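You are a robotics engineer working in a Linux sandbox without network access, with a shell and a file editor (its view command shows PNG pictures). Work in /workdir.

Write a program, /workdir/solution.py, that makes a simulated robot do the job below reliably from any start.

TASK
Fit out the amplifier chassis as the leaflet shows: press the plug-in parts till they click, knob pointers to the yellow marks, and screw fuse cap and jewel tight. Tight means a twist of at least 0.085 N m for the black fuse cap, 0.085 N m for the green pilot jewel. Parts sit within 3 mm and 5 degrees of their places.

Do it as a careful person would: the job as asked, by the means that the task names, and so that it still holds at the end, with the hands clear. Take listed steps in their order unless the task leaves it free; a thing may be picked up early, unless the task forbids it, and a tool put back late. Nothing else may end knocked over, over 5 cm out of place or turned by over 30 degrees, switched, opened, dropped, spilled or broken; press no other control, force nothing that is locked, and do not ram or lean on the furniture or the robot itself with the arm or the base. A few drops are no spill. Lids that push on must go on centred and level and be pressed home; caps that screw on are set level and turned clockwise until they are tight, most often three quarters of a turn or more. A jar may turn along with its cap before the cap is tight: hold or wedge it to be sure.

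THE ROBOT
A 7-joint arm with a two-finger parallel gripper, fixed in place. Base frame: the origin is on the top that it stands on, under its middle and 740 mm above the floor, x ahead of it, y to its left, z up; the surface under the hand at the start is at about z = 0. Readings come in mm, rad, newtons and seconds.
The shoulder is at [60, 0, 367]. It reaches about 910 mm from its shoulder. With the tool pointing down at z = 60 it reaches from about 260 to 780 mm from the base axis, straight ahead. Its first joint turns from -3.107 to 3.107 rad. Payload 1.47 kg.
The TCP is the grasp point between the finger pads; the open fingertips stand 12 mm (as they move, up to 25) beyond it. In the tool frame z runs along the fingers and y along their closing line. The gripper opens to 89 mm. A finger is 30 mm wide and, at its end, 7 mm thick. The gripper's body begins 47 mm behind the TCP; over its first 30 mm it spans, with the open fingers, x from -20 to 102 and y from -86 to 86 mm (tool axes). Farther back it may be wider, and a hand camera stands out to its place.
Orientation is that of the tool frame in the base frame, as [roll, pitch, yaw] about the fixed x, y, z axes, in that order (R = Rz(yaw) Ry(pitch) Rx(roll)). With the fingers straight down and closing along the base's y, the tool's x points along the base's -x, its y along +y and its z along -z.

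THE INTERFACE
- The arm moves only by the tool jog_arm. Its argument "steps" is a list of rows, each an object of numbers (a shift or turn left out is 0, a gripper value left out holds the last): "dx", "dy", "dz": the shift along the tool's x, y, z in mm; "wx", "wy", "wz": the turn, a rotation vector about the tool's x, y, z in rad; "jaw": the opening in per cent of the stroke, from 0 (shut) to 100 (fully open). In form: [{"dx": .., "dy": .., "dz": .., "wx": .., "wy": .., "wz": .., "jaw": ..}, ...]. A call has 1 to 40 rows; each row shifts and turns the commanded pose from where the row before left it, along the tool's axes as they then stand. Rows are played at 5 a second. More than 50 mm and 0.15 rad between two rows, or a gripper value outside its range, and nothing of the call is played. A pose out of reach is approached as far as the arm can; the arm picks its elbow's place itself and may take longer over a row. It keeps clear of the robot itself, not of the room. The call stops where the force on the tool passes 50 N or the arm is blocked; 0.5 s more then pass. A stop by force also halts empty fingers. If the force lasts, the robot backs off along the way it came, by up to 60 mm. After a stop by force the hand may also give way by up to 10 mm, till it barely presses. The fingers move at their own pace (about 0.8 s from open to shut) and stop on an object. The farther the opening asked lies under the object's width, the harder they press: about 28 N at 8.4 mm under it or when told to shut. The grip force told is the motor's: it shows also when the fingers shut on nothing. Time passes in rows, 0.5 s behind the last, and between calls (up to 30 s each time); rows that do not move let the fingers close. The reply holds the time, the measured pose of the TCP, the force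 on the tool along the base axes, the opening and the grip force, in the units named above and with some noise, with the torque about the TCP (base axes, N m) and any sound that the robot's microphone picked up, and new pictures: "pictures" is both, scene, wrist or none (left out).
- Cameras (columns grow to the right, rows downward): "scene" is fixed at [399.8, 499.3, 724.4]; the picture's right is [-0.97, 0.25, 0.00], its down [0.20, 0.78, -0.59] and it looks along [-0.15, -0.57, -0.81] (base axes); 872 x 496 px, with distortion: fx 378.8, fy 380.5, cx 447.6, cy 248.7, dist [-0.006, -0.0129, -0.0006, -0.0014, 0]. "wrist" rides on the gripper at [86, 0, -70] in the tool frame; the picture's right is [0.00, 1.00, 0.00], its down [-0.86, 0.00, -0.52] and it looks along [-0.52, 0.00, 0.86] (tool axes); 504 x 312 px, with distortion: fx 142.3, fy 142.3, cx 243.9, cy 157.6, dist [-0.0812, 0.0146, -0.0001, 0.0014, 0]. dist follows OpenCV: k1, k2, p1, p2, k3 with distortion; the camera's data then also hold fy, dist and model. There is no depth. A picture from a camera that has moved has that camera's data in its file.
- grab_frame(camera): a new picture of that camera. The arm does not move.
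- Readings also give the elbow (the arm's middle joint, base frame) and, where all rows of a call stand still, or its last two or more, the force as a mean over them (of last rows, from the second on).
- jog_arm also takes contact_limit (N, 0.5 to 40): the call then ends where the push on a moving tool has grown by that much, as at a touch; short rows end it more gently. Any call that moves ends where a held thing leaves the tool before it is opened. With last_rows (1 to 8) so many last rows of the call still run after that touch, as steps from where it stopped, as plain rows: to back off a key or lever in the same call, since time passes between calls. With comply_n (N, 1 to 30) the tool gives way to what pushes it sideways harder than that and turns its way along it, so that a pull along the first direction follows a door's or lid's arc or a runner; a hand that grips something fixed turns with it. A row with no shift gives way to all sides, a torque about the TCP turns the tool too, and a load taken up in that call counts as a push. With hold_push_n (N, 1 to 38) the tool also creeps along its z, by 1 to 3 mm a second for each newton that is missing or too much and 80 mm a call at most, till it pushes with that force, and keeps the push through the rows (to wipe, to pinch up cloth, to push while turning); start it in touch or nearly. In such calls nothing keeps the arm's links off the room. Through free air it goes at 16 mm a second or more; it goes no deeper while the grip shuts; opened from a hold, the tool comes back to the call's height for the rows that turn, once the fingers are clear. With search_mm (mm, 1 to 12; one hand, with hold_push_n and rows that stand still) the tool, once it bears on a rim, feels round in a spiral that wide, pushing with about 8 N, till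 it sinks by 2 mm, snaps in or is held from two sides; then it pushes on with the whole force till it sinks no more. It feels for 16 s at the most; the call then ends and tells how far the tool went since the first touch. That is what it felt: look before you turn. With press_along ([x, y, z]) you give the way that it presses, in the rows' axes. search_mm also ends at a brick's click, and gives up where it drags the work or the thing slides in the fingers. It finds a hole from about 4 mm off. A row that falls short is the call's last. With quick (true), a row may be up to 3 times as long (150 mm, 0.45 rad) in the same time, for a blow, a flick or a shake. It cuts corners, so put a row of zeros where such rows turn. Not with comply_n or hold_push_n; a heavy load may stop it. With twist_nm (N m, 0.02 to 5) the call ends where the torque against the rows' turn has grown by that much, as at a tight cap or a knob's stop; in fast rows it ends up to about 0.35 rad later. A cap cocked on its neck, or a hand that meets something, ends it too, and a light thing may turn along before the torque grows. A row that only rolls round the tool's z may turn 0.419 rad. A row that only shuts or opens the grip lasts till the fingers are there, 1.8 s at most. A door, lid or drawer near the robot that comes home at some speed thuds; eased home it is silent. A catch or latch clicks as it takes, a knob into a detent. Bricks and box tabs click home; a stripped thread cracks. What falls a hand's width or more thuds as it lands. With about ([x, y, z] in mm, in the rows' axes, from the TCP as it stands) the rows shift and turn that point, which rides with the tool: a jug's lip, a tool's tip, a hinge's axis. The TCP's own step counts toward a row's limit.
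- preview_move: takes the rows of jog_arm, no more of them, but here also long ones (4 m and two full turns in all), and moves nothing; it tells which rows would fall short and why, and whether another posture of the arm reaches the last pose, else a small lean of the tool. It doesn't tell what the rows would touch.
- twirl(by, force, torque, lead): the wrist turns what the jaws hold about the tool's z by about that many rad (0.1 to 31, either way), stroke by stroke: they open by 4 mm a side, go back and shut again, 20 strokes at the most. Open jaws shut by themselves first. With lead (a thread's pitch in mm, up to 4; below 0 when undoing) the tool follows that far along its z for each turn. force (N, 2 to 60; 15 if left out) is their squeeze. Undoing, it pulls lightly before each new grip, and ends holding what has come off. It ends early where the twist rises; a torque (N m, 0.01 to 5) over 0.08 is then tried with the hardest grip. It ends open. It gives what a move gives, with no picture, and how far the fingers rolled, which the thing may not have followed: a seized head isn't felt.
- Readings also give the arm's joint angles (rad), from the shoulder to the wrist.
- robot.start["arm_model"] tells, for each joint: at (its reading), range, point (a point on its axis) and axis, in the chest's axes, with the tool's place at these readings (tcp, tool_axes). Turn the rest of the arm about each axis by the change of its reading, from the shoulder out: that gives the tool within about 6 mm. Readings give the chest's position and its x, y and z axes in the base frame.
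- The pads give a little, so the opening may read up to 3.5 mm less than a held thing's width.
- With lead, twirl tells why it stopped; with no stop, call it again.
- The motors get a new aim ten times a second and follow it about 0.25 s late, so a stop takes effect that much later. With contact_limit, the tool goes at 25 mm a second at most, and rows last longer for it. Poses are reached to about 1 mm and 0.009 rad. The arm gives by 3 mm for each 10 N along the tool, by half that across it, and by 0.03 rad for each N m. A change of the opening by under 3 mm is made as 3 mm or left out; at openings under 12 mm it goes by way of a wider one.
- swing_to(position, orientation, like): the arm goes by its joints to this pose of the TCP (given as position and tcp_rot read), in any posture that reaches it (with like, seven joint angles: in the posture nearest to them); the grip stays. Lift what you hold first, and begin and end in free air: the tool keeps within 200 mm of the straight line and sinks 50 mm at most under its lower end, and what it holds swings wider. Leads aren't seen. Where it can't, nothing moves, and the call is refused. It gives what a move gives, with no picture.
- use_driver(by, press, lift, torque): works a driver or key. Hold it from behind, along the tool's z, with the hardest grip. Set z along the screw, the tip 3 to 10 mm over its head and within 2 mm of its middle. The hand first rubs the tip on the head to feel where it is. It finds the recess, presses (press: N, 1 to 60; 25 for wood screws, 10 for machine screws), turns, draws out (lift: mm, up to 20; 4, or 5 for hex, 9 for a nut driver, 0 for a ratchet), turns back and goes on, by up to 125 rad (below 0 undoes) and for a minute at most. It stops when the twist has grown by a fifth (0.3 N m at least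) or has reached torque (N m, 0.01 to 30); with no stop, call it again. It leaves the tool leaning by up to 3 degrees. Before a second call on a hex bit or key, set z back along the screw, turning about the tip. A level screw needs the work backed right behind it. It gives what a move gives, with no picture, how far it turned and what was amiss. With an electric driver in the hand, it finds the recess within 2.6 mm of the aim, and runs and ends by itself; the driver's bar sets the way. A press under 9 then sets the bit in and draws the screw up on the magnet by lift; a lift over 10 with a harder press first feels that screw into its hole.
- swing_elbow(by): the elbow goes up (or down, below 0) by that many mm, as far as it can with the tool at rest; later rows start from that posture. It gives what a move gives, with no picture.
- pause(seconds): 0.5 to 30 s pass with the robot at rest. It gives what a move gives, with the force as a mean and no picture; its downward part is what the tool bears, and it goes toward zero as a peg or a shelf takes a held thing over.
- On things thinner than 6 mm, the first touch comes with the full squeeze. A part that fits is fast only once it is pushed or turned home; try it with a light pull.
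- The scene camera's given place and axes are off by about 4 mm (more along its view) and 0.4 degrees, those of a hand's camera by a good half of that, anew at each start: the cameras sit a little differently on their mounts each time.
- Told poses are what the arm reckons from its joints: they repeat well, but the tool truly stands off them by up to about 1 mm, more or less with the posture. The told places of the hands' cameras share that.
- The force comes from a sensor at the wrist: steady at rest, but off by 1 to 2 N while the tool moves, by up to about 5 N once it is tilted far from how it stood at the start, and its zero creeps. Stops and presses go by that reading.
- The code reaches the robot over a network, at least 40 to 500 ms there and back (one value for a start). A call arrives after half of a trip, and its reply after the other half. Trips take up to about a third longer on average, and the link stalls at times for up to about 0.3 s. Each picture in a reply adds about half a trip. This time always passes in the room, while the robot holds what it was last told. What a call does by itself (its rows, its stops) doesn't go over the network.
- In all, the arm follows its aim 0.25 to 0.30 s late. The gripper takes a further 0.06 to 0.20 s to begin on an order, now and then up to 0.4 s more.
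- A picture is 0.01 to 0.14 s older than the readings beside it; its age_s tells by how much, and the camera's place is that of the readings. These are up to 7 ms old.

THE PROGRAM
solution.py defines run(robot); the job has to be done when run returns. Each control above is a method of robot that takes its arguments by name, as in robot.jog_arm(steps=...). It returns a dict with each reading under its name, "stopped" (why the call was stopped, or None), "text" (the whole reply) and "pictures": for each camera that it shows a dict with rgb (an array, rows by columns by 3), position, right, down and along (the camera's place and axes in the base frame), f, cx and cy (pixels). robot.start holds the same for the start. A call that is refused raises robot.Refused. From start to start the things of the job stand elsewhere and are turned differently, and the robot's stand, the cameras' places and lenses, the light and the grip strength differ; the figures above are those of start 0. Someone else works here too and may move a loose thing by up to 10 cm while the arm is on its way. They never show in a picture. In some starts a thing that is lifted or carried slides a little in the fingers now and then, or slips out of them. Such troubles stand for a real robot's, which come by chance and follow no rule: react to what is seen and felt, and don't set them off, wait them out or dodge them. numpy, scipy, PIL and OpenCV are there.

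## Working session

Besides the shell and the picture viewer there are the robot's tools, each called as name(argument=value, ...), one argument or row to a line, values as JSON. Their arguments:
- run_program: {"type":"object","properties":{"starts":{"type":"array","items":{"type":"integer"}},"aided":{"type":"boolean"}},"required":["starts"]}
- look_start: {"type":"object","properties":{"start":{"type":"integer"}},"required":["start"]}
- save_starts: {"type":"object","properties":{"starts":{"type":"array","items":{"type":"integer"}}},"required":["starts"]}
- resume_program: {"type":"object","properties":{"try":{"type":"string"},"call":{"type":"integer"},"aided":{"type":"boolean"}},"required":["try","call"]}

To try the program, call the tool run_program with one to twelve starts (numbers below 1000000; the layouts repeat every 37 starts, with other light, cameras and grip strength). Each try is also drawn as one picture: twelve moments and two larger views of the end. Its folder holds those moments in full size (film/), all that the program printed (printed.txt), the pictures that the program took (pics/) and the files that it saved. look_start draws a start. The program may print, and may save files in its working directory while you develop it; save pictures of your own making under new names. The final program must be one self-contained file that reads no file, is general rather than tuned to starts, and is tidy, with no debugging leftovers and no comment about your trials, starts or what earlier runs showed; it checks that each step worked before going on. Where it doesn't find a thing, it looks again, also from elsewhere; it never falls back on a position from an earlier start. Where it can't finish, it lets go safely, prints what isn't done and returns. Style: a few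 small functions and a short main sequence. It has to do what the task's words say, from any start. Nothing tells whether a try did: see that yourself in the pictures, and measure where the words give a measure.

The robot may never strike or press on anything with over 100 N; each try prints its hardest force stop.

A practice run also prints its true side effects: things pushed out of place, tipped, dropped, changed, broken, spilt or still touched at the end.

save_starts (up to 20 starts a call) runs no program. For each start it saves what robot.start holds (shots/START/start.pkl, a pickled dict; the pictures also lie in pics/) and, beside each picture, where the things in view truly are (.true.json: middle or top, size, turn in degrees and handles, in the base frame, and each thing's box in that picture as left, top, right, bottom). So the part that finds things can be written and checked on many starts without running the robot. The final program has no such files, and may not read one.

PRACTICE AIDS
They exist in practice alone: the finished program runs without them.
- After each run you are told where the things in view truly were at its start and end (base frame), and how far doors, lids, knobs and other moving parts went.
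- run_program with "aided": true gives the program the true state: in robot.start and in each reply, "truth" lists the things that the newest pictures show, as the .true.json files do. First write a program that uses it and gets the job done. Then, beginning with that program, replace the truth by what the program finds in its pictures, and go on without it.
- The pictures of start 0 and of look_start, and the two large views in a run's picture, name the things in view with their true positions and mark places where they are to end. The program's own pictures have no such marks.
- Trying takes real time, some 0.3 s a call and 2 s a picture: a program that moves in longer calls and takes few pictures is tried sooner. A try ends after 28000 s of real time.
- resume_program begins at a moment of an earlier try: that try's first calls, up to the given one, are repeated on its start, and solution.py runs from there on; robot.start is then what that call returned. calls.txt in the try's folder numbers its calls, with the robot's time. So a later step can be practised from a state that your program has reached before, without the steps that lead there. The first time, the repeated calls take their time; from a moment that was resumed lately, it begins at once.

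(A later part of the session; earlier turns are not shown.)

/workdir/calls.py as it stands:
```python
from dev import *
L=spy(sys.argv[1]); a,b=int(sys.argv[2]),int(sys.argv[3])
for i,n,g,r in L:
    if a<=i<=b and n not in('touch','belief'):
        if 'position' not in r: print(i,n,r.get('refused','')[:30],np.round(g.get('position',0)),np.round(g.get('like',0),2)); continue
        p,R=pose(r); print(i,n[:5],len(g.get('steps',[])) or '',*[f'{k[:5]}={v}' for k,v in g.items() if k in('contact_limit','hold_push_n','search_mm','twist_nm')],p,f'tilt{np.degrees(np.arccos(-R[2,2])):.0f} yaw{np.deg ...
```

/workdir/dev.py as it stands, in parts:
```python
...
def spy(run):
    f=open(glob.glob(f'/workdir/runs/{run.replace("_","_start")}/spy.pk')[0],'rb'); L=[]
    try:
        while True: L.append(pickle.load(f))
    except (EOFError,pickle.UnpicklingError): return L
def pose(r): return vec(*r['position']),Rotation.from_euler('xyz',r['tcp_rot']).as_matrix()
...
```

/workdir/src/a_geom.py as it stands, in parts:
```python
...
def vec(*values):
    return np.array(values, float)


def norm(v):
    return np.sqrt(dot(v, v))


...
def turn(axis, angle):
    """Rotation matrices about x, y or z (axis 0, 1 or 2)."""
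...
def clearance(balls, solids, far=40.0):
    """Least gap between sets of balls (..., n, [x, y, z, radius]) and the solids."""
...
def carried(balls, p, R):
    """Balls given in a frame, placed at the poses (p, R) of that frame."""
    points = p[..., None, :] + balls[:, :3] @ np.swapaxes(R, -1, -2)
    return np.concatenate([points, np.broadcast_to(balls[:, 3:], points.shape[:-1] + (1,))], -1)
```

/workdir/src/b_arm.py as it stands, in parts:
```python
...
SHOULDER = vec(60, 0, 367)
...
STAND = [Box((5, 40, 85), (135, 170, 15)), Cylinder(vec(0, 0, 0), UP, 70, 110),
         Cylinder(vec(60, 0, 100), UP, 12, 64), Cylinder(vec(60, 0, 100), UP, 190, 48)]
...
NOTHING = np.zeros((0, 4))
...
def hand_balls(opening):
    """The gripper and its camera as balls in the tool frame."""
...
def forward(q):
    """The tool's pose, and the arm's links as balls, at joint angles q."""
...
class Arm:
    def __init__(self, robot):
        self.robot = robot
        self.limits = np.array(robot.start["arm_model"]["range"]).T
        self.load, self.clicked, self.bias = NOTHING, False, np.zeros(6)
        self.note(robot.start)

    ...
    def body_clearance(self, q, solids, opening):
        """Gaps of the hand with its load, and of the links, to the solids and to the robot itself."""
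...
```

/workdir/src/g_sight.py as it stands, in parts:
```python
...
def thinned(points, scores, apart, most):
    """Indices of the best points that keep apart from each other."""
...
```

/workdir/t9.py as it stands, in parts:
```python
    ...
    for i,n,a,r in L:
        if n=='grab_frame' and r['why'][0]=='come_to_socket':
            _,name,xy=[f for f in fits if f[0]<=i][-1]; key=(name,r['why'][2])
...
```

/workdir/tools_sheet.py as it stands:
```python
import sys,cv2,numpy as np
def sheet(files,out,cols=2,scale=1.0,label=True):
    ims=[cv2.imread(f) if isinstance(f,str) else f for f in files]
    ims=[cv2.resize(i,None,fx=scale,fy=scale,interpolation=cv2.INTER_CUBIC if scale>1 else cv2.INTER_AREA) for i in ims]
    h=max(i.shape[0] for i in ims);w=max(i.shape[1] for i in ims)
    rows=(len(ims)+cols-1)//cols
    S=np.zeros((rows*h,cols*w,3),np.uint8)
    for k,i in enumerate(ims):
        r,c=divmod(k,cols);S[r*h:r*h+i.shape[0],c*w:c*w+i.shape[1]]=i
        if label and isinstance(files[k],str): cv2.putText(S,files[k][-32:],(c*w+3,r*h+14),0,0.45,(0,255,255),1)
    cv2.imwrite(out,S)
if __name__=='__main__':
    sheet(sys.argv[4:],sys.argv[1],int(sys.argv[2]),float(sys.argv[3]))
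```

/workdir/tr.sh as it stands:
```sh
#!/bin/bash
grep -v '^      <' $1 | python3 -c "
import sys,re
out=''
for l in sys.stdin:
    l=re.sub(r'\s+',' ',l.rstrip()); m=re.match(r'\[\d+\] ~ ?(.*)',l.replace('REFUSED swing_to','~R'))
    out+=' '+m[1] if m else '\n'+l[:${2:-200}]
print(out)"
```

View /workdir/v/a.png

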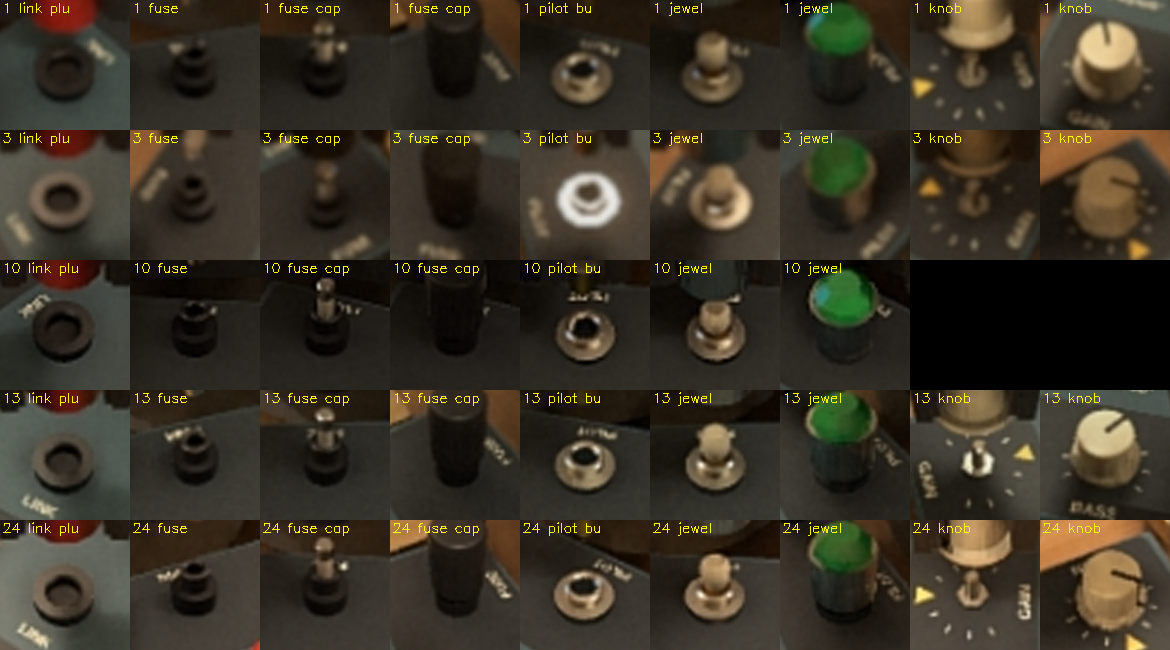

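```bash
cd /workdir; export OMP_NUM_THREADS=1 OPENBLAS_NUM_THREADS=1; cat > t8.py <<'E'
from dev import *
import collections
keys=collections.Counter(); arm=Arm.__new__(Arm); arm.load=NOTHING
for d in sorted(glob.glob('runs/030_*')):
    run=d[5:].replace('start',''); L=spy(run); lim=np.array(L[0][3]['arm_model']['range']).T
    for i,n,a,r in L:
        if n=='jog_arm':
            keys.update(r.keys()); 
            for k in r:
                if 'short' in k or 'short' in str(r[k])[:300] and k!='stopped' or 'reach' in k:
                    q=vec(*r['joint angles']); print(run,i,k,str(r[k])[:200],q,arm.body_clearance(q,[],r['opening'])[1].round(0),pose(r)[0])
print(lim); print([k for k,v in keys.items() if v<3000])
E
python3 t8.py | cut -c1-330 | head -30; grep -i -m3 'short' runs/030_start1/calls.txt
```

```text
030_1 345 out of reach, approached as far as the arm can row 4 (row 4: the arm would meet the robot's body; short by 4.0 mm and 0.0 rad) [ 1.51  0.57 -1.85  2.92 -2.51 -0.52  1.13] 23.0 [179.4 -61.  130.6]
030_1 354 out of reach, approached as far as the arm can row 4 (row 4: the arm would meet the robot's body; short by 4.0 mm and 0.0 rad) [ 1.51  0.57 -1.85  2.91 -2.5  -0.53  1.13] 23.0 [180.4 -60.7 130.8]
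030_1 363 out of reach, approached as far as the arm can row 7 (row 7: the arm would meet the robot's body; short by 4.0 mm and 0.0 rad) [ 1.26  0.56 -1.63  2.88 -2.43 -0.52  1.28] 26.0 [180.7 -61.8 115.1]
030_1 477 out of reach, approached as far as the arm can row 17 (row 17: the arm would meet the robot's body; short by 0.0 mm and 0.052 rad) [ 1.48  0.57 -1.39  2.89 -2.26 -0.47  1.37] 23.0 [181.8   3.3  87.7]
030_1 505 out of reach, approached as far as the arm can row 2 (row 2: the arm would meet the robot's body; short by 4.0 mm and 0.0 rad) [ 2.02  0.39 -1.76  2.86 -2.77 -0.5   1.72] 21.0 [184.    6.6 131.7]
030_13 304 out of reach, approached as far as the arm can row 3 (row 3: the arm would meet the robot's body; short by 3.0 mm and 0.0 rad) [ 1.75  0.48 -1.77  2.88 -2.62 -0.54  1.56] 22.0 [181.5 -18.1 130.9]
030_13 313 out of reach, approached as far as the arm can row 3 (row 3: the arm would meet the robot's body; short by 4.0 mm and 0.0 rad) [ 1.75  0.56 -1.79  2.9  -2.52 -0.58  1.42] 20.0 [180.7 -18.5 131.8]
030_13 673 out of reach, approached as far as the arm can row 23 (row 23: the arm would meet the robot's body; short by 0.0 mm and 0.07 rad) [ 2.04 -0.46 -1.84  2.85  2.47 -0.39 -1.56] 31.0 [182.4  39.1  89.2]
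030_13 677 out of reach, approached as far as the arm can row 23 (row 23: the arm would meet the robot's body; short by 0.0 mm and 0.07 rad) [ 2.01 -0.5  -1.77  2.88  2.35 -0.41 -1.39] 30.0 [181.6  39.7  87.9]
030_13 681 out of reach, approached as far as the arm can row 23 (row 23: the arm would meet the robot's body; short by 0.0 mm and 0.052 rad) [ 1.98 -0.55 -1.72  2.9   2.26 -0.44 -1.27] 31.0 [182.1  39.3  87.8]
030_13 685 out of reach, approached as far as the arm can row 23 (row 23: the arm would meet the robot's body; short by 0.0 mm and 0.07 rad) [ 1.95 -0.59 -1.7   2.91  2.2  -0.47 -1.24] 30.0 [181.5  39.9  87.5]
030_13 689 out of reach, approached as far as the arm can row 22 (row 22: the arm would meet the robot's body; short by 0.0 mm and 0.017 rad) [ 1.96 -0.64 -1.68  2.91  2.14 -0.52 -1.18] 30.0 [181.1  40.5  87.9]
030_13 693 out of reach, approached as far as the arm can row 23 (row 23: the arm would meet the robot's body; short by 0.0 mm and 0.07 rad) [ 1.93 -0.66 -1.67  2.92  2.12 -0.53 -1.14] 30.0 [181.5  39.7  88.2]
030_13 697 out of reach, approached as far as the arm can row 22 (row 22: the arm would meet the robot's body; short by 0.0 mm and 0.017 rad) [ 1.94 -0.69 -1.67  2.92  2.09 -0.55 -1.14] 30.0 [181.2  40.3  88.2]
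030_13 701 out of reach, approached as far as the arm can row 23 (row 23: the arm would meet the robot's body; short by 0.0 mm and 0.07 rad) [ 1.93 -0.69 -1.67  2.92  2.08 -0.56 -1.1 ] 32.0 [182.5  39.   87.8]
030_13 705 out of reach, approached as far as the arm can row 22 (row 22: the arm would meet the robot's body; short by 0.0 mm and 0.017 rad) [ 1.94 -0.72 -1.67  2.93  2.06 -0.58 -1.11] 30.0 [181.1  40.5  87.3]
030_13 709 out of reach, approached as far as the arm can row 22 (row 22: the arm would meet the robot's body; short by 0.0 mm and 0.017 rad) [ 1.93 -0.72 -1.67  2.93  2.05 -0.58 -1.1 ] 30.0 [180.8  40.8  87.2]
030_18 164 out of reach, approached as far as the arm can row 1, 2, 3, 4, 5, 6, 7, 8 (row 1: the arm would meet the robot's body; short by 0.0 mm and 0.0 rad) [ 1.07 -0.48 -1.2   3.04  2.09 -0.52 -0.15] 18.0 [180.8 -70.6 111.5]
030_18 167 out of reach, approached as far as the arm can row 1, 2, 3, 4, 5, 6, 7, 8 (row 1: the arm would meet the robot's body; short by 0.0 mm and 0.0 rad) [ 1.07 -0.47 -1.21  3.04  2.09 -0.51 -0.15] 18.0 [180.9 -70.9 110.6]
030_18 374 out of reach, approached as far as the arm can row 8 (row 8: the arm would meet the robot's body; short by 0.0 mm and 0.0 rad) [ 1.63 -0.57 -1.66  2.9   2.27 -0.5  -1.26] 35.0 [184.1  -0.   95.8]
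030_18 425 out of reach, approached as far as the arm can row 24 (row 24: the arm would meet the robot's body; short by 0.0 mm and 0.035 rad) [ 1.7  -0.43 -1.88  2.85  2.53 -0.37 -1.62] 31.0 [186.7  -7.2  88.6]
030_18 429 out of reach, approached as far as the arm can row 24 (row 24: the arm would meet the robot's body; short by 0.0 mm and 0.07 rad) [ 1.68 -0.48 -1.82  2.86  2.4  -0.4  -1.49] 31.0 [186.2  -6.1  87.6]
030_18 433 out of reach, approached as far as the arm can row 24 (row 24: the arm would meet the robot's body; short by 0.0 mm and 0.07 rad) [ 1.66 -0.53 -1.77  2.88  2.32 -0.43 -1.38] 30.0 [185.9  -4.6  87.4]
030_18 437 out of reach, approached as far as the arm can row 24 (row 24: the arm would meet the robot's body; short by 0.0 mm and 0.07 rad) [ 1.62 -0.57 -1.73  2.89  2.25 -0.46 -1.3 ] 32.0 [186.4  -6.2  87.9]
030_18 441 out of reach, approached as far as the arm can row 24 (row 24: the arm would meet the robot's body; short by 0.0 mm and 0.07 rad) [ 1.59 -0.62 -1.72  2.9   2.19 -0.49 -1.26] 31.0 [185.7  -5.   87. ]
030_18 445 out of reach, approached as far as the arm can row 23 (row 23: the arm would meet the robot's body; short by 0.0 mm and 0.017 rad) [ 1.6  -0.66 -1.69  2.91  2.14 -0.53 -1.21] 30.0 [185.3  -4.   87.6]
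030_18 449 out of reach, approached as far as the arm can row 23 (row 23: the arm would meet the robot's body; short by 0.0 mm and 0.017 rad) [ 1.6  -0.67 -1.69  2.92  2.11 -0.55 -1.18] 32.0 [186.   -5.   87.5]
030_18 453 out of reach, approached as far as the arm can row 24 (row 24: the arm would meet the robot's body; short by 0.0 mm and 0.07 rad) [ 1.58 -0.67 -1.67  2.93  2.09 -0.54 -1.12] 32.0 [186.9  -7.   87.3]
030_18 457 out of reach, approached as far as the arm can row 23 (row 23: the arm would meet the robot's body; short by 0.0 mm and 0.052 rad) [ 1.6  -0.7  -1.68  2.92  2.09 -0.57 -1.17] 32.0 [186.2  -5.3  88. ]
030_18 461 out of reach, approached as far as the arm can row 23 (row 23: the arm would meet the robot's body; short by 0.0 mm and 0.07 rad) [ 1.61 -0.71 -1.67  2.93  2.06 -0.58 -1.16] 31.0 [185.   -3.8  87.4]
```

```bash
cd /workdir; export OMP_NUM_THREADS=1 OPENBLAS_NUM_THREADS=1; cat > t8.py <<'E'
from dev import *
B=[];F=[];Rf=[]
for d in sorted(glob.glob('runs/030_*')):
    run=d[5:].replace('start',''); L=spy(run)
    for i,n,a,r in L:
        if 'joint angles' in r and n!='grab_frame':
            k=[k for k in r if 'out of reach' in k]
            if k and 'body' in r[k[0]]: B.append(r['joint angles'])
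            elif k: print(run,i,r[k[0]][:100])
            else: F.append(r['joint angles'])
        if 'refused' in r: Rf.append((q,a['like']))
        if 'joint angles' in r: q=r['joint angles']
B=np.array(B);F=np.array(F);Rf=np.array(Rf); pickle.dump((B,F,Rf),open('data/self030.pk','wb'))
def comp(q):
    p,R,links=forward(q); hand=carried(hand_balls(40),p,R); bulge=SHOULDER+(turn(2,q[...,:1])@vec(0,30,-95))
    a=norm(hand[...,:3]-SHOULDER)-89-hand[...,3]; b=norm(hand[...,:3]-bulge)-110-hand[...,3]
    f=(norm(hand[...,-40:,None,:3]-links[...,None,:5,:3])-hand[...,-40:,None,3]-links[...,None,:5,3]).min((-1,-2))
    wl=(norm(links[...,3:,:3]-SHOULDER)-89-links[...,3:,3]).min(-1)
    return np.stack([a.min(-1),b.min(-1),f,clearance(hand,STAND,99),clearance(links,STAND,99),wl,a.argmin(-1),b.argmin(-1)],-1)
np.set_printoptions(precision=0)
cb=comp(B); keep=thinned(B,np.zeros(len(B)),.25,30)
for i in keep: print(cb[i],np.round(B[i],2).tolist())
cf=comp(F); print(np.percentile(cf,[0,.2,1,3],axis=0))
print(np.percentile(comp(Rf[:,0,None]+np.linspace(0,1,20)[:,None]*(Rf[:,1]-Rf[:,0])[:,None]).min(1),[10,50,90],axis=0), np.percentile(np.abs(Rf[:,1]-Rf[:,0]).max(1),[10,50,90]).tolist(),len(Rf))
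print(hand_balls(40)[-12:].tolist(),len(hand_balls(40)))
E
python3 t8.py
```

```text
[ 12.   8.  63.  14.  99.  48. 118. 101.] [1.52, 0.57, -1.85, 2.92, -2.51, -0.52, 1.13]
[ 27.  20.  64.   9.  99.  57. 118. 107.] [1.26, 0.56, -1.63, 2.88, -2.43, -0.52, 1.28]
[ 34.  21.  68.   5.  96.  48. 118. 108.] [1.48, 0.57, -1.39, 2.89, -2.26, -0.47, 1.37]
[ 15.   6.  65.  18.  99.  69. 117. 101.] [2.02, 0.39, -1.76, 2.86, -2.77, -0.5, 1.72]
[ 16.   7.  62.  16.  99.  62. 117. 101.] [1.75, 0.48, -1.77, 2.88, -2.62, -0.54, 1.56]
[ 34.  23.  73.  11.  99.  67. 118. 110.] [2.04, -0.46, -1.84, 2.85, 2.47, -0.39, -1.56]
[ 33.  22.  70.  11.  95.  46. 118. 110.] [1.98, -0.55, -1.72, 2.9, 2.26, -0.44, -1.27]
[ 35.  24.  61.  10.  85.  34. 118. 110.] [1.94, -0.69, -1.67, 2.92, 2.09, -0.55, -1.14]
[  3.   7.  64.   8.  62.  -2. 118. 110.] [1.07, -0.48, -1.2, 3.04, 2.09, -0.52, -0.15]
[ 31.  20.  65.   8.  98.  45. 118. 110.] [1.63, -0.57, -1.66, 2.9, 2.27, -0.5, -1.26]
[ 32.  20.  75.   7.  99.  69. 118. 110.] [1.7, -0.43, -1.88, 2.84, 2.53, -0.37, -1.62]
[ 34.  23.  62.   7.  83.  32. 118. 110.] [1.58, -0.67, -1.67, 2.93, 2.09, -0.54, -1.12]
[ 27.  29.  74.  -2.  93.  40. 118. 110.] [0.95, -0.3, -1.54, 2.92, 2.28, -0.38, -0.01]
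[ 21.  13.  61.  15.  99.  53. 118. 101.] [1.68, 0.56, -1.7, 2.89, -2.46, -0.55, 1.4]
[ 43.  20.  71.  21.  77.  29. 118. 115.] [2.59, -0.38, -1.65, 2.93, 1.98, -0.42, 1.2]
[[  3. -20.   5.  -4.  20. -31.   0.   0.]
 [  4.   2.   8.  -1.  29. -28.  39.   0.]
 [  6.   8.  15.   2.  33. -23.  39.  39.]
 [ 10.   9.  21.   5.  44.  -4.  39.  39.]]
[[ 33.  16.  23.  31.  75.   3.  39.  39.]
 [ 92.  74.  54.  99.  99. 129. 114. 108.]
 [232. 251. 137.  99.  99. 190. 118. 118.]] [0.09925000000000006, 0.7629572374442526, 2.3868730858835674] 96
[[0.0, -12.0, -135.0, 40.0], [0.0, -12.0, -160.0, 40.0], [0.0, 12.0, -135.0, 40.0], [0.0, 12.0, -160.0, 40.0], [-46.0, -12.0, -97.0, 16.0], [-46.0, -12.0, -113.0, 16.0], [-46.0, 12.0, -97.0, 16.0], [-46.0, 12.0, -113.0, 16.0], [93.0, 0.0, -85.0, 20.0], [66.0, 0.0, -104.0, 12.0], [0.0, 0.0, -200.0, 48.0], [0.0, 0.0, -240.0, 48.0]] 119
```

```bash
cd /workdir; export OMP_NUM_THREADS=1 OPENBLAS_NUM_THREADS=1; python3 calls.py 030_2 250 292 | grep -E 'hold_|conta' | cut -c1-120; ./tr.sh runs/030_start2/trace.txt 130 | grep -E -A1 -B1 '!!' | grep -v '^--' | cut -c1-200 | head -24; python3 calls.py 030_2 88 94
```

```text
250 jog_a 31 conta=2.5 [208.4 -72.   96.7] tilt0 yaw-75 F [0.0, -0.6, 0.6] op 24.0 stopped in row 27: the force on the t
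251 jog_a 8 searc=3 hold_=11 [208.1 -71.5  95.3] tilt2 yaw-79 F [0.2, 0.2, 0.6] op 23.5 stopped in row 8: it sank and be
260 jog_a 11 conta=5 [207.3 -72.9  90. ] tilt0 yaw-60 F [0.2, -0.2, -0.1] op 36.5  
262 jog_a 25 twist=0.07 hold_=4 [211.2 -73.5  89.5] tilt0 yaw-174 F [6.0, 0.9, 3.6] op 24.7  
266 jog_a 25 twist=0.07 hold_=4 [212.5 -73.8  88.5] tilt1 yaw-175 F [10.1, 2.6, 2.1] op 23.3  
270 jog_a 25 twist=0.07 hold_=4 [213.3 -73.5  88.5] tilt1 yaw-174 F [11.0, 6.3, 8.6] op 23.3  
274 jog_a 25 twist=0.07 hold_=4 [211.8 -73.6  89.2] tilt0 yaw-174 F [17.3, 6.9, 4.8] op 23.3  
278 jog_a 25 twist=0.07 hold_=4 [210.9 -73.8  88.8] tilt1 yaw-175 F [21.0, 4.0, 0.3] op 23.3  
282 jog_a 25 twist=0.07 hold_=4 [211.3 -73.8  90.1] tilt0 yaw-175 F [23.1, 5.2, 8.0] op 23.3  
286 jog_a 25 twist=0.07 hold_=4 [211.3 -73.7  90. ] tilt1 yaw-175 F [26.3, 4.4, 0.8] op 23.3  
290 jog_a 25 twist=0.07 hold_=4 [210.6 -74.2  90.1] tilt0 yaw-174 F [3.9, 0.5, 6.2] op 23.3  
[92] take <fuse [ 88.1 -189.3 21. ] up s0.37 v0.5> (lean -0 w6.4 o18 s0.0 h24 r1.8) [ 88.1 -189.3 53.2] tilt0
[93] !! take there is no free way for the arm
[102] examine <fuse [ 88. -189.4 21. ] up s0.24 v0.5>
[131] fit [fuse cap (152, -70)]
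[150] !! examine the fuse cap can't be made out
[169] !! examine the fuse cap can't be made out
[189] !! examine the fuse cap can't be made out
[189] fit [pilot bulb (85, -70)]
[236] take <jewel [ 7.2 -270.3 32.5] up s0.69 v1.6> (lean -0 w24.8 o37 s0.0 h10 r1.7) [ 7.2 -270.3 52.9] tilt0 insert sh0.7 T5.0 search 3 [-0.4 0.7 -1.3] screw sh0.6 stroke-2.00 tilt0 turn F6 turn F10
[318] !! screw the jewel doesn't take the thread
[335] !! examine the jewel is not where it was seen R R R
[397] survey [316.363, -62.193, 3.927] [0.88, 0.9, 0.35] 15
[403] !! examine the jewel is not where it was seen
[403] fit [knob (-155, -70)]
[667] take <knob [398.4 206.8 9.5] up s0.65 v1.6> (lean -0 w22.5 o40 s0.0 h6 r1.1) [398.4 206.8 31. ] tilt0 insert R R R R sh0.2 T13.4 search 3 [ 0.7 -0.1 -11. ] align ptr50.8 sh0.0 stroke0.89 tilt0
[707] !! align the knob is not in its socket
[714] !! examine the knob is not where it was seen
[752] !! survey the chassis is not to be found
[752] end 25 min, cpu 94 s, rss 222 MB
88 grab_frame  0 0
89 swing  [   4.6 -200.2  202.7] tilt33 yaw-60 F [1.6, -0.6, -0.7] op 88.8   [ 0.7  -0.32 -1.73  2.7   2.26 -1.06 -2.44] 
90 swing  [  -9.4 -105.4  166.3] tilt22 yaw-141 F [-0.5, -0.4, 0.2] op 88.8   [-0.27 -0.52 -1.68  2.67  2.62 -0.9  -2.14] 
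91 swing  [  42.4 -168.8  151.5] tilt29 yaw-143 F [-1.4, 0.3, 0.6] op 88.8   [-0.46 -0.78 -1.61  2.7   2.64 -0.67 -2.15] 
92 grab_frame  0 0
93 jog_a 1 [  42.  -168.9  151.4] tilt29 yaw-143 F [-1.2, 0.3, 0.9] op 18.0  
94 jog_a 1 [  42.  -168.9  151.3] tilt29 yaw-143 F [-1.1, 0.4, 0.7] op 88.8  
```

```bash
cd /workdir; export OMP_NUM_THREADS=1 OPENBLAS_NUM_THREADS=1; cat paint.py | cut -c1-260; sed -n 80,120p net.py | cut -c1-240; python3 - <<'E'
from dev import *
L=spy('030_4')
r=[x[3] for x in L if x[1]=='grab_frame'][40]
for t in r['truth'][:2]+r['truth'][-3:]: print(t)
print([len(x[3]['truth']) for x in L if x[1]=='grab_frame'])
E
```

```text
from dev import *
KINDS=list(dict.fromkeys(ALL))
# label ids: 0 other 1 deck 2 block top 3 leaflet 4 cloth; parts 5+3*k+(0 lower,1 upper,2 unsure); 255 ignore
def rays_of(v):
    uv=np.stack(np.meshgrid(np.arange(v.size[0]),np.arange(v.size[1])),-1).reshape(-1,1,2).astype(np.float64)
    K=np.array([[v.f[0],0,v.middle[0]],[0,v.f[1],v.middle[1]],[0,0,1]])
    xy=cv2.undistortPointsIter(uv,K,v.dist,None,None,(3,50,1e-6))[:,0]
    return unit(np.c_[xy,np.ones(len(xy))]).reshape(int(v.size[1]),-1,3).astype(np.float32)
def hit_box(b,o,d):
    o=np.float32((o-b.centre)@b.R); d=d@np.float32(b.R); inv=1/np.where(np.abs(d)<1e-7,1e-7,d); h=np.float32(b.half)
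    t1,t2=(-h-o)*inv,(h-o)*inv; lo=np.minimum(t1,t2); near=np.maximum(np.maximum(lo[...,0],lo[...,1]),lo[...,2]); hi=np.maximum(t1,t2); far=np.minimum(np.minimum(hi[...,0],hi[...,1]),hi[...,2])
    return np.where((near<far)&(near>0),near,np.inf),lo[...,2]==near
def hit_rev(corners,foot,axis,o,d):
    o=o-foot; oz=o@axis; dz=d@axis; oo=o@o-oz*oz; od=d@o-oz*dz; dd=1-dz*dz; best=np.full(len(d),np.inf)
    for (h0,r0),(h1,r1) in zip(corners,corners[1:]):
        with np.errstate(all='ignore'):
            if h1==h0:
                t=(h0-oz)/dz; r2=oo+2*od*t+dd*t*t; ok=(r2<=max(r0,r1)**2)&(t>0); best=np.where(ok,np.minimum(best,t),best)
            else:
                k=(r1-r0)/(h1-h0); c0=r0+k*(oz-h0); c1=k*dz; A=dd-c1*c1; B=od-c0*c1; C=oo-c0*c0; D=np.sqrt(B*B-A*C)
                for t in ((-B-D)/A,(-B+D)/A):
                    h=oz+t*dz; ok=(h>=h0)&(h<=h1)&(t>0); best=np.where(ok,np.minimum(best,t),best)
    with np.errstate(all='ignore'): return best,oz+best*dz
def paint(v,rays,ch,blocks,front,P,wood,held=()):
    d=rays@np.float32(v.R.T); o=v.p; L=np.zeros(d.shape[:2],np.uint8)
    with np.errstate(all='ignore'): Z=np.where(d[...,2]<0,-o[2]/d[...,2],np.inf)
    ground=ch.take(o+d*np.minimum(Z,5000)[...,None]); lean=turn(0,np.radians(-29))
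    boxes=[(ch.box((0,0,26),(190,100,26)),1,0),(ch.box((-151,65,74),(28,29,24)),0,0),(ch.box((148,65,77),(35,31,25)),0,0),(STAND[0],0,0)]+[(b.box((0,0,9),(85,125,9)),2,0) for b in blocks]
    boxes+=[(Box(front.put(lean@vec(0,.5,152)),(210,.5,152),front.R@lean),3,3)]
    for b,top,side in boxes:
        t,istop=hit_box(b,o,d); m=t<Z; Z=np.where(m,t,Z); L[m]=np.where(istop[m],top,side)
    solid=Z<-o[2]/np.minimum(d[...,2],-1e-6)-.5
    def each(corners,foot,axis,hull):
        m=v.outline(hull,3)
        if not m.any(): return
        t,h=hit_rev(corners,foot,axis,o,d[m].astype(float)); idx=np.flatnonzero(m); ok=t<Z.flat[idx]; Z.flat[idx[ok]]=t[ok]; return idx[ok],h[ok]
    for c in STAND[1:]+[Cylinder(vec(60,0,290),UP,150,90)]:
        r,l=c.half[0],2*c.half[1]; x=each([(0,0),(0,r),(l,r),(l,0)],c.centre-UP*l/2,UP,c.hull())
        if x: L.flat[x[0]]=0; solid.flat[x[0]]=True
    for places,height,radius in ((PREAMPS+[LINK],8,13),(OUTPUTS+[RECTIFIER],13,17.5),(CLAMPS,14,18.5),([PILOT],11,10),([FUSE],18,7.5)):
        for xy in places:
            c=Cylinder(ch.at(*xy,DECK),UP,height,radius); x=each([(0,0),(0,radius),(height,radius),(height,0)],ch.at(*xy,DECK),UP,c.hull())
            if x: L.flat[x[0]]=1; solid.flat[x[0]]=True
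    for p in P:
        x=each(p.kind.corners,p.at(0),p.axis,p.hull())
        if x: L.flat[x[0]]=5+3*KINDS.index(p.kind)+(2 if p.true=='unsure' else np.where(x[1]<.2*p.kind.length,0,np.where(x[1]>.8*p.kind.length,1,2)))
    tone=cv2.GaussianBlur(tones(v.rgb)-wood,(0,0),.8).astype(np.float32); fr=front.take(ch.put(ground))
    lf=np.uint8(L==3); L[(cv2.dilate(lf,disc(3))>0)&(cv2.erode(lf,disc(2))==0)&(L<5)&(L!=1)]=255
    back=v.outline(front.put(vec(*[(x,y,z) for x in(-212,212) for y,z in((0,0),(148,268),(300,0))])),2)&(L!=3)&~solid&(L==0); L[back]=255
    for sign,test in ((1,tone[...,1]<-.35),(-1,tone[...,0]>.17)):
        zone=hit_box(front.box((sign*365,85,45),(145,140,45)),o,d)[0]<Z+1
        m=np.uint8(zone&test&(L==0)&~solid&(v.clear>0)); m=cv2.morphologyEx(cv2.morphologyEx(m,cv2.MORPH_OPEN,disc(1)),cv2.MORPH_CLOSE,disc(3))
        n,lab,st,_=cv2.connectedComponentsWithStats(m)
        L[(cv2.dilate(m,disc(2))>0)&(L==0)]=255
        if n>1:
            c=v.project(front.at(sign*330,70,20)); big=[i for i in range(1,n) if st[i,4]>200 and (lab==i)[v.outline(front.box((sign*335,75,15),(25,25,15)).hull())].any()]
            for i in big:
                hull=np.zeros_like(m); cv2.fillConvexPoly(hull,cv2.convexHull(np.argwhere(lab==i)[:,::-1].astype(np.int32)),1)
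                L[(hull>0)&(L==0)&~solid&((np.abs(tone[...,0])>.07)|(tone[...,2]<-.4))]=255; L[(lab==i)&(L==255)]=4
    L[(L>=5)&(L<255)&(Z>520)]=255
    L[v.clear==0]=255
    return L
def wood_of(V,ch):
    X=ch.put(grid(np.r_[np.arange(-620,-420,10),np.arange(420,620,10)],np.arange(-220,160,10),[0]))
    return np.median(np.concatenate([tones(v.pick(v.rgb,X)[v.pick(v.clear,X)>0].astype(np.float32)) for v in V[2:] if v.p[2]>215]),0)
COL=np.random.default_rng(3).integers(40,255,(256,3)); COL[0]=0; COL[255]=(60,60,60)
def overlay(v,L): return np.uint8(v.rgb[...,::-1]*.55+COL[L]*.45)
if __name__=='__main__':
    for s in (STARTS[int(sys.argv[1])::2] if len(sys.argv)==2 else map(int,sys.argv[2:])):
        V,ch,T=data(s); P,d=labs(s); rays=rays_of(V[0]); wood=wood_of(V,ch)
        Ls=[paint(v,rays,ch,[Place(*x) for x in d['blocks']],Place(*d['front']),P,wood) for v in V]
        np.save(f'data/{s}_xy.npy',np.array([np.dstack([v.rgb,L]) for v,L in zip(V,Ls)]))
        if len(sys.argv)>2: tile([overlay(V[i],Ls[i]) for i in (0,1,7,14,17,20,26,30,36)],'v/a.png',3)
            t=rng.uniform(0,6.283); z=np.exp(rng.normal()*.13); A=z*np.array([[np.cos(t),-np.sin(t)],[np.sin(t),np.cos(t)]])*[rng.choice([-1,1]),1]
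            if rng.random()<.4: A=np.round(A/z/1.414+1e-6) if abs(np.abs(np.round(A/z/1.414+1e-6)).sum()-2)<.1 else A
            o=np.round(np.array([x,y])+rng.normal(size=2)*9-A@[size/2,size/2]); M=np.c_[A,o]
            im=cv2.warpAffine(X,M,(size,size),flags=cv2.INTER_CUBIC|cv2.WARP_INVERSE_MAP,borderMode=cv2.BORDER_REPLICATE)[...,:3].astype(f4)
            lab=cv2.warpAffine(X,M,(size,size),flags=cv2.INTER_NEAREST|cv2.WARP_INVERSE_MAP,borderValue=(0,0,0,255))[...,3]
            if rng.random()<.2: im=cv2.GaussianBlur(im,(0,0),rng.uniform(.4,.9))
            im=(im/128)**f4(np.exp(rng.normal()*.04))*f4(128*np.exp(rng.normal()*.1+rng.normal()*f4([.03,0,-.03])+rng.normal(size=3)*.008))
            if rng.random()<.4: im+=rng.standard_normal(im.shape,f4)*f4(rng.uniform(0,3.5))
            r,c=j//n*size,j%n*size; I[r:r+size,c:c+size]=im; L[r:r+size,c:c+size]=lab
            L[r:r+2,c:c+size]=L[r+size-2:r+size,c:c+size]=L[r:r+size,c:c+2]=L[r:r+size,c+size-2:c+size]=255
        return np.clip(I,0,255),L
def loss(z,L):
    H,W=z.shape[1:]; n=H*W; T=np.zeros((NC+1,n),f4); col=np.arange(n); uw=np.zeros(n,f4); ut=np.zeros(n,f4)
    for a in(0,1):
        for b in(0,1):
            l=L[a::2,b::2].ravel(); c=CLS[l]; T[c,col]+=f4(.25); u=UPN[l]; w=UW[c]*np.abs(u)*f4(.25); uw+=w; ut+=w*u
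    w=(WT@T)*(T[NC]==0); T=T[:NC]; zz=fl(z); e=zz[:NC]-zz[:NC].max(0); p=np.exp(e); sp=p.sum(0); p/=sp
    l1=float(((np.log(sp)-np.einsum('ij,ij->j',T,e))*w).sum()); g=np.empty((NC+1,n),f4); np.subtract(p,T,out=g[:NC]); g[:NC]*=w
    th=np.tanh(zz[NC]); g[NC]=th*uw-ut; l2=float((uw*np.logaddexp(zz[NC],-zz[NC])-ut*zz[NC]).sum())
    g*=f4(1/n); return l1/n,l2/n,g.reshape(z.shape),p,T,w
SCALE=48
def quant(P): return {k:(np.clip(np.round(v*SCALE),-127,127)/SCALE).astype(f4) for k,v in P.items()}
class Soap:
    def __init__(s,P): s.S={}; s.it=0; s.groups=[('s','sb'),('h','hb')]+[(k,'b'+k[1:] if k[0]=='w' else None) for k in P if k[0] in'wk']
    def step(s,P,G,rate,decay=.01):
        s.it+=1; it=s.it; gn=np.sqrt(sum(float((x*x).sum()) for x in G.values())); s.avg=gn if it==1 else .98*s.avg+.02*min(gn,2*s.avg); clip=min(1,1.5*s.avg/gn)
        for k,bk in s.groups:
            g=G[k].reshape(len(G[k]),-1)*f4(clip)
            if bk: g=np.c_[g,G[bk]*f4(clip)]
            st=s.S.setdefault(k,dict(m=0*g,v=0*g,L=0,R=0,QL=np.eye(len(g),dtype=f4),QR=np.eye(g.shape[1],dtype=f4)))
            st['L']=.98*st['L']+.02*g@g.T; st['R']=.98*st['R']+.02*g.T@g; st['m']=.93*st['m']+.07*g
            if it==1: st['QL']=np.linalg.eigh(st['L'])[1]; st['QR']=np.linalg.eigh(st['R'])[1]
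            elif it%10==0:
                for side,ax in(('L',0),('R',1)):
                    Q0=st['Q'+side]; o=np.argsort(-np.einsum('ij,ik,kj->j',Q0,st[side],Q0)); st['v']=np.take(st['v'],o,ax); st['Q'+side]=np.linalg.qr((st[side]+1e-12*np.eye(len(Q0),dtype=f4))@Q0[:,o])[0]
            QL,QR=st['QL'],st['QR']; st['v']=.99*st['v']+.01*(QL.T@g@QR)**2
            u=(QL@((QL.T@st['m']@QR/(1-.93**it))/(np.sqrt(st['v']/(1-.99**it))+1e-8))@QR.T*rate*(it>1)).astype(f4)
            if bk: P[bk]-=u[:,-1]; u=u[:,:-1]
            P[k]-=u.reshape(P[k].shape)+f4(decay*rate)*P[k]
        for k in P: np.clip(P[k],-127/SCALE,127/SCALE,out=P[k])
if __name__=='__main__':
{'name': 'amplifier chassis', 'centre': [270.0, 280.0, 51.0], 'size': [380.0, 200.0, 102.0], 'yaw': -90.0, 'tilt': 0, 'foot_top_z': [0.0, 102.0]}
{'name': 'blue filter capacitor', 'centre': [325.0, 39.0, 49.0], 'size': [30.0, 30.0, 62.0], 'yaw': 28.0, 'tilt': 0, 'foot_top_z': [18.0, 80.0]}
{'name': 'cream pointer knob', 'centre': [225.0, 508.0, 28.0], 'size': [28.0, 28.0, 19.0], 'yaw': -161.0, 'tilt': 0, 'foot_top_z': [18.0, 37.0]}
{'name': 'cream pointer knob', 'centre': [142.0, 645.0, 10.0], 'size': [28.0, 28.0, 19.0], 'yaw': -121.0, 'tilt': 0, 'foot_top_z': [0.0, 19.0]}
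{'name': 'cream pointer knob', 'centre': [104.0, 576.0, 12.0], 'size': [28.0, 28.0, 19.0], 'yaw': 98.0, 'tilt': 99, 'foot_top_z': [-8.0, 31.0]}
[16, 16, 16, 16, 16, 16, 16, 16, 16, 16, 16, 16, 16, 16, 16, 16, 16, 16, 16, 16, 16, 16, 16, 16, 16, 16, 16, 16, 16, 16, 16, 16, 16, 16, 16, 16, 16, 16, 16, 16, 16, 16, 16, 16, 16, 16, 16, 16, 16, 16, 16, 16, 16, 16, 16, 16, 16, 16, 16, 16, 16, 16, 16, 16, 16, 16, 16, 16, 16, 16, 16, 16, 16, 16, 16, 16, 16, 16, 16, 16, 16, 16, 16, 16, 16, 16, 16, 16, 16, 16, 16, 16, 16, 16, 16, 16, 16, 16, 16, 16, 16, 16, 16, 16, 16, 16, 16, 16, 16, 16, 16, 16, 16, 16, 16, 16, 16, 16, 16, 16, 16, 16, 16, 16, 16, 16, 16, 16]
```

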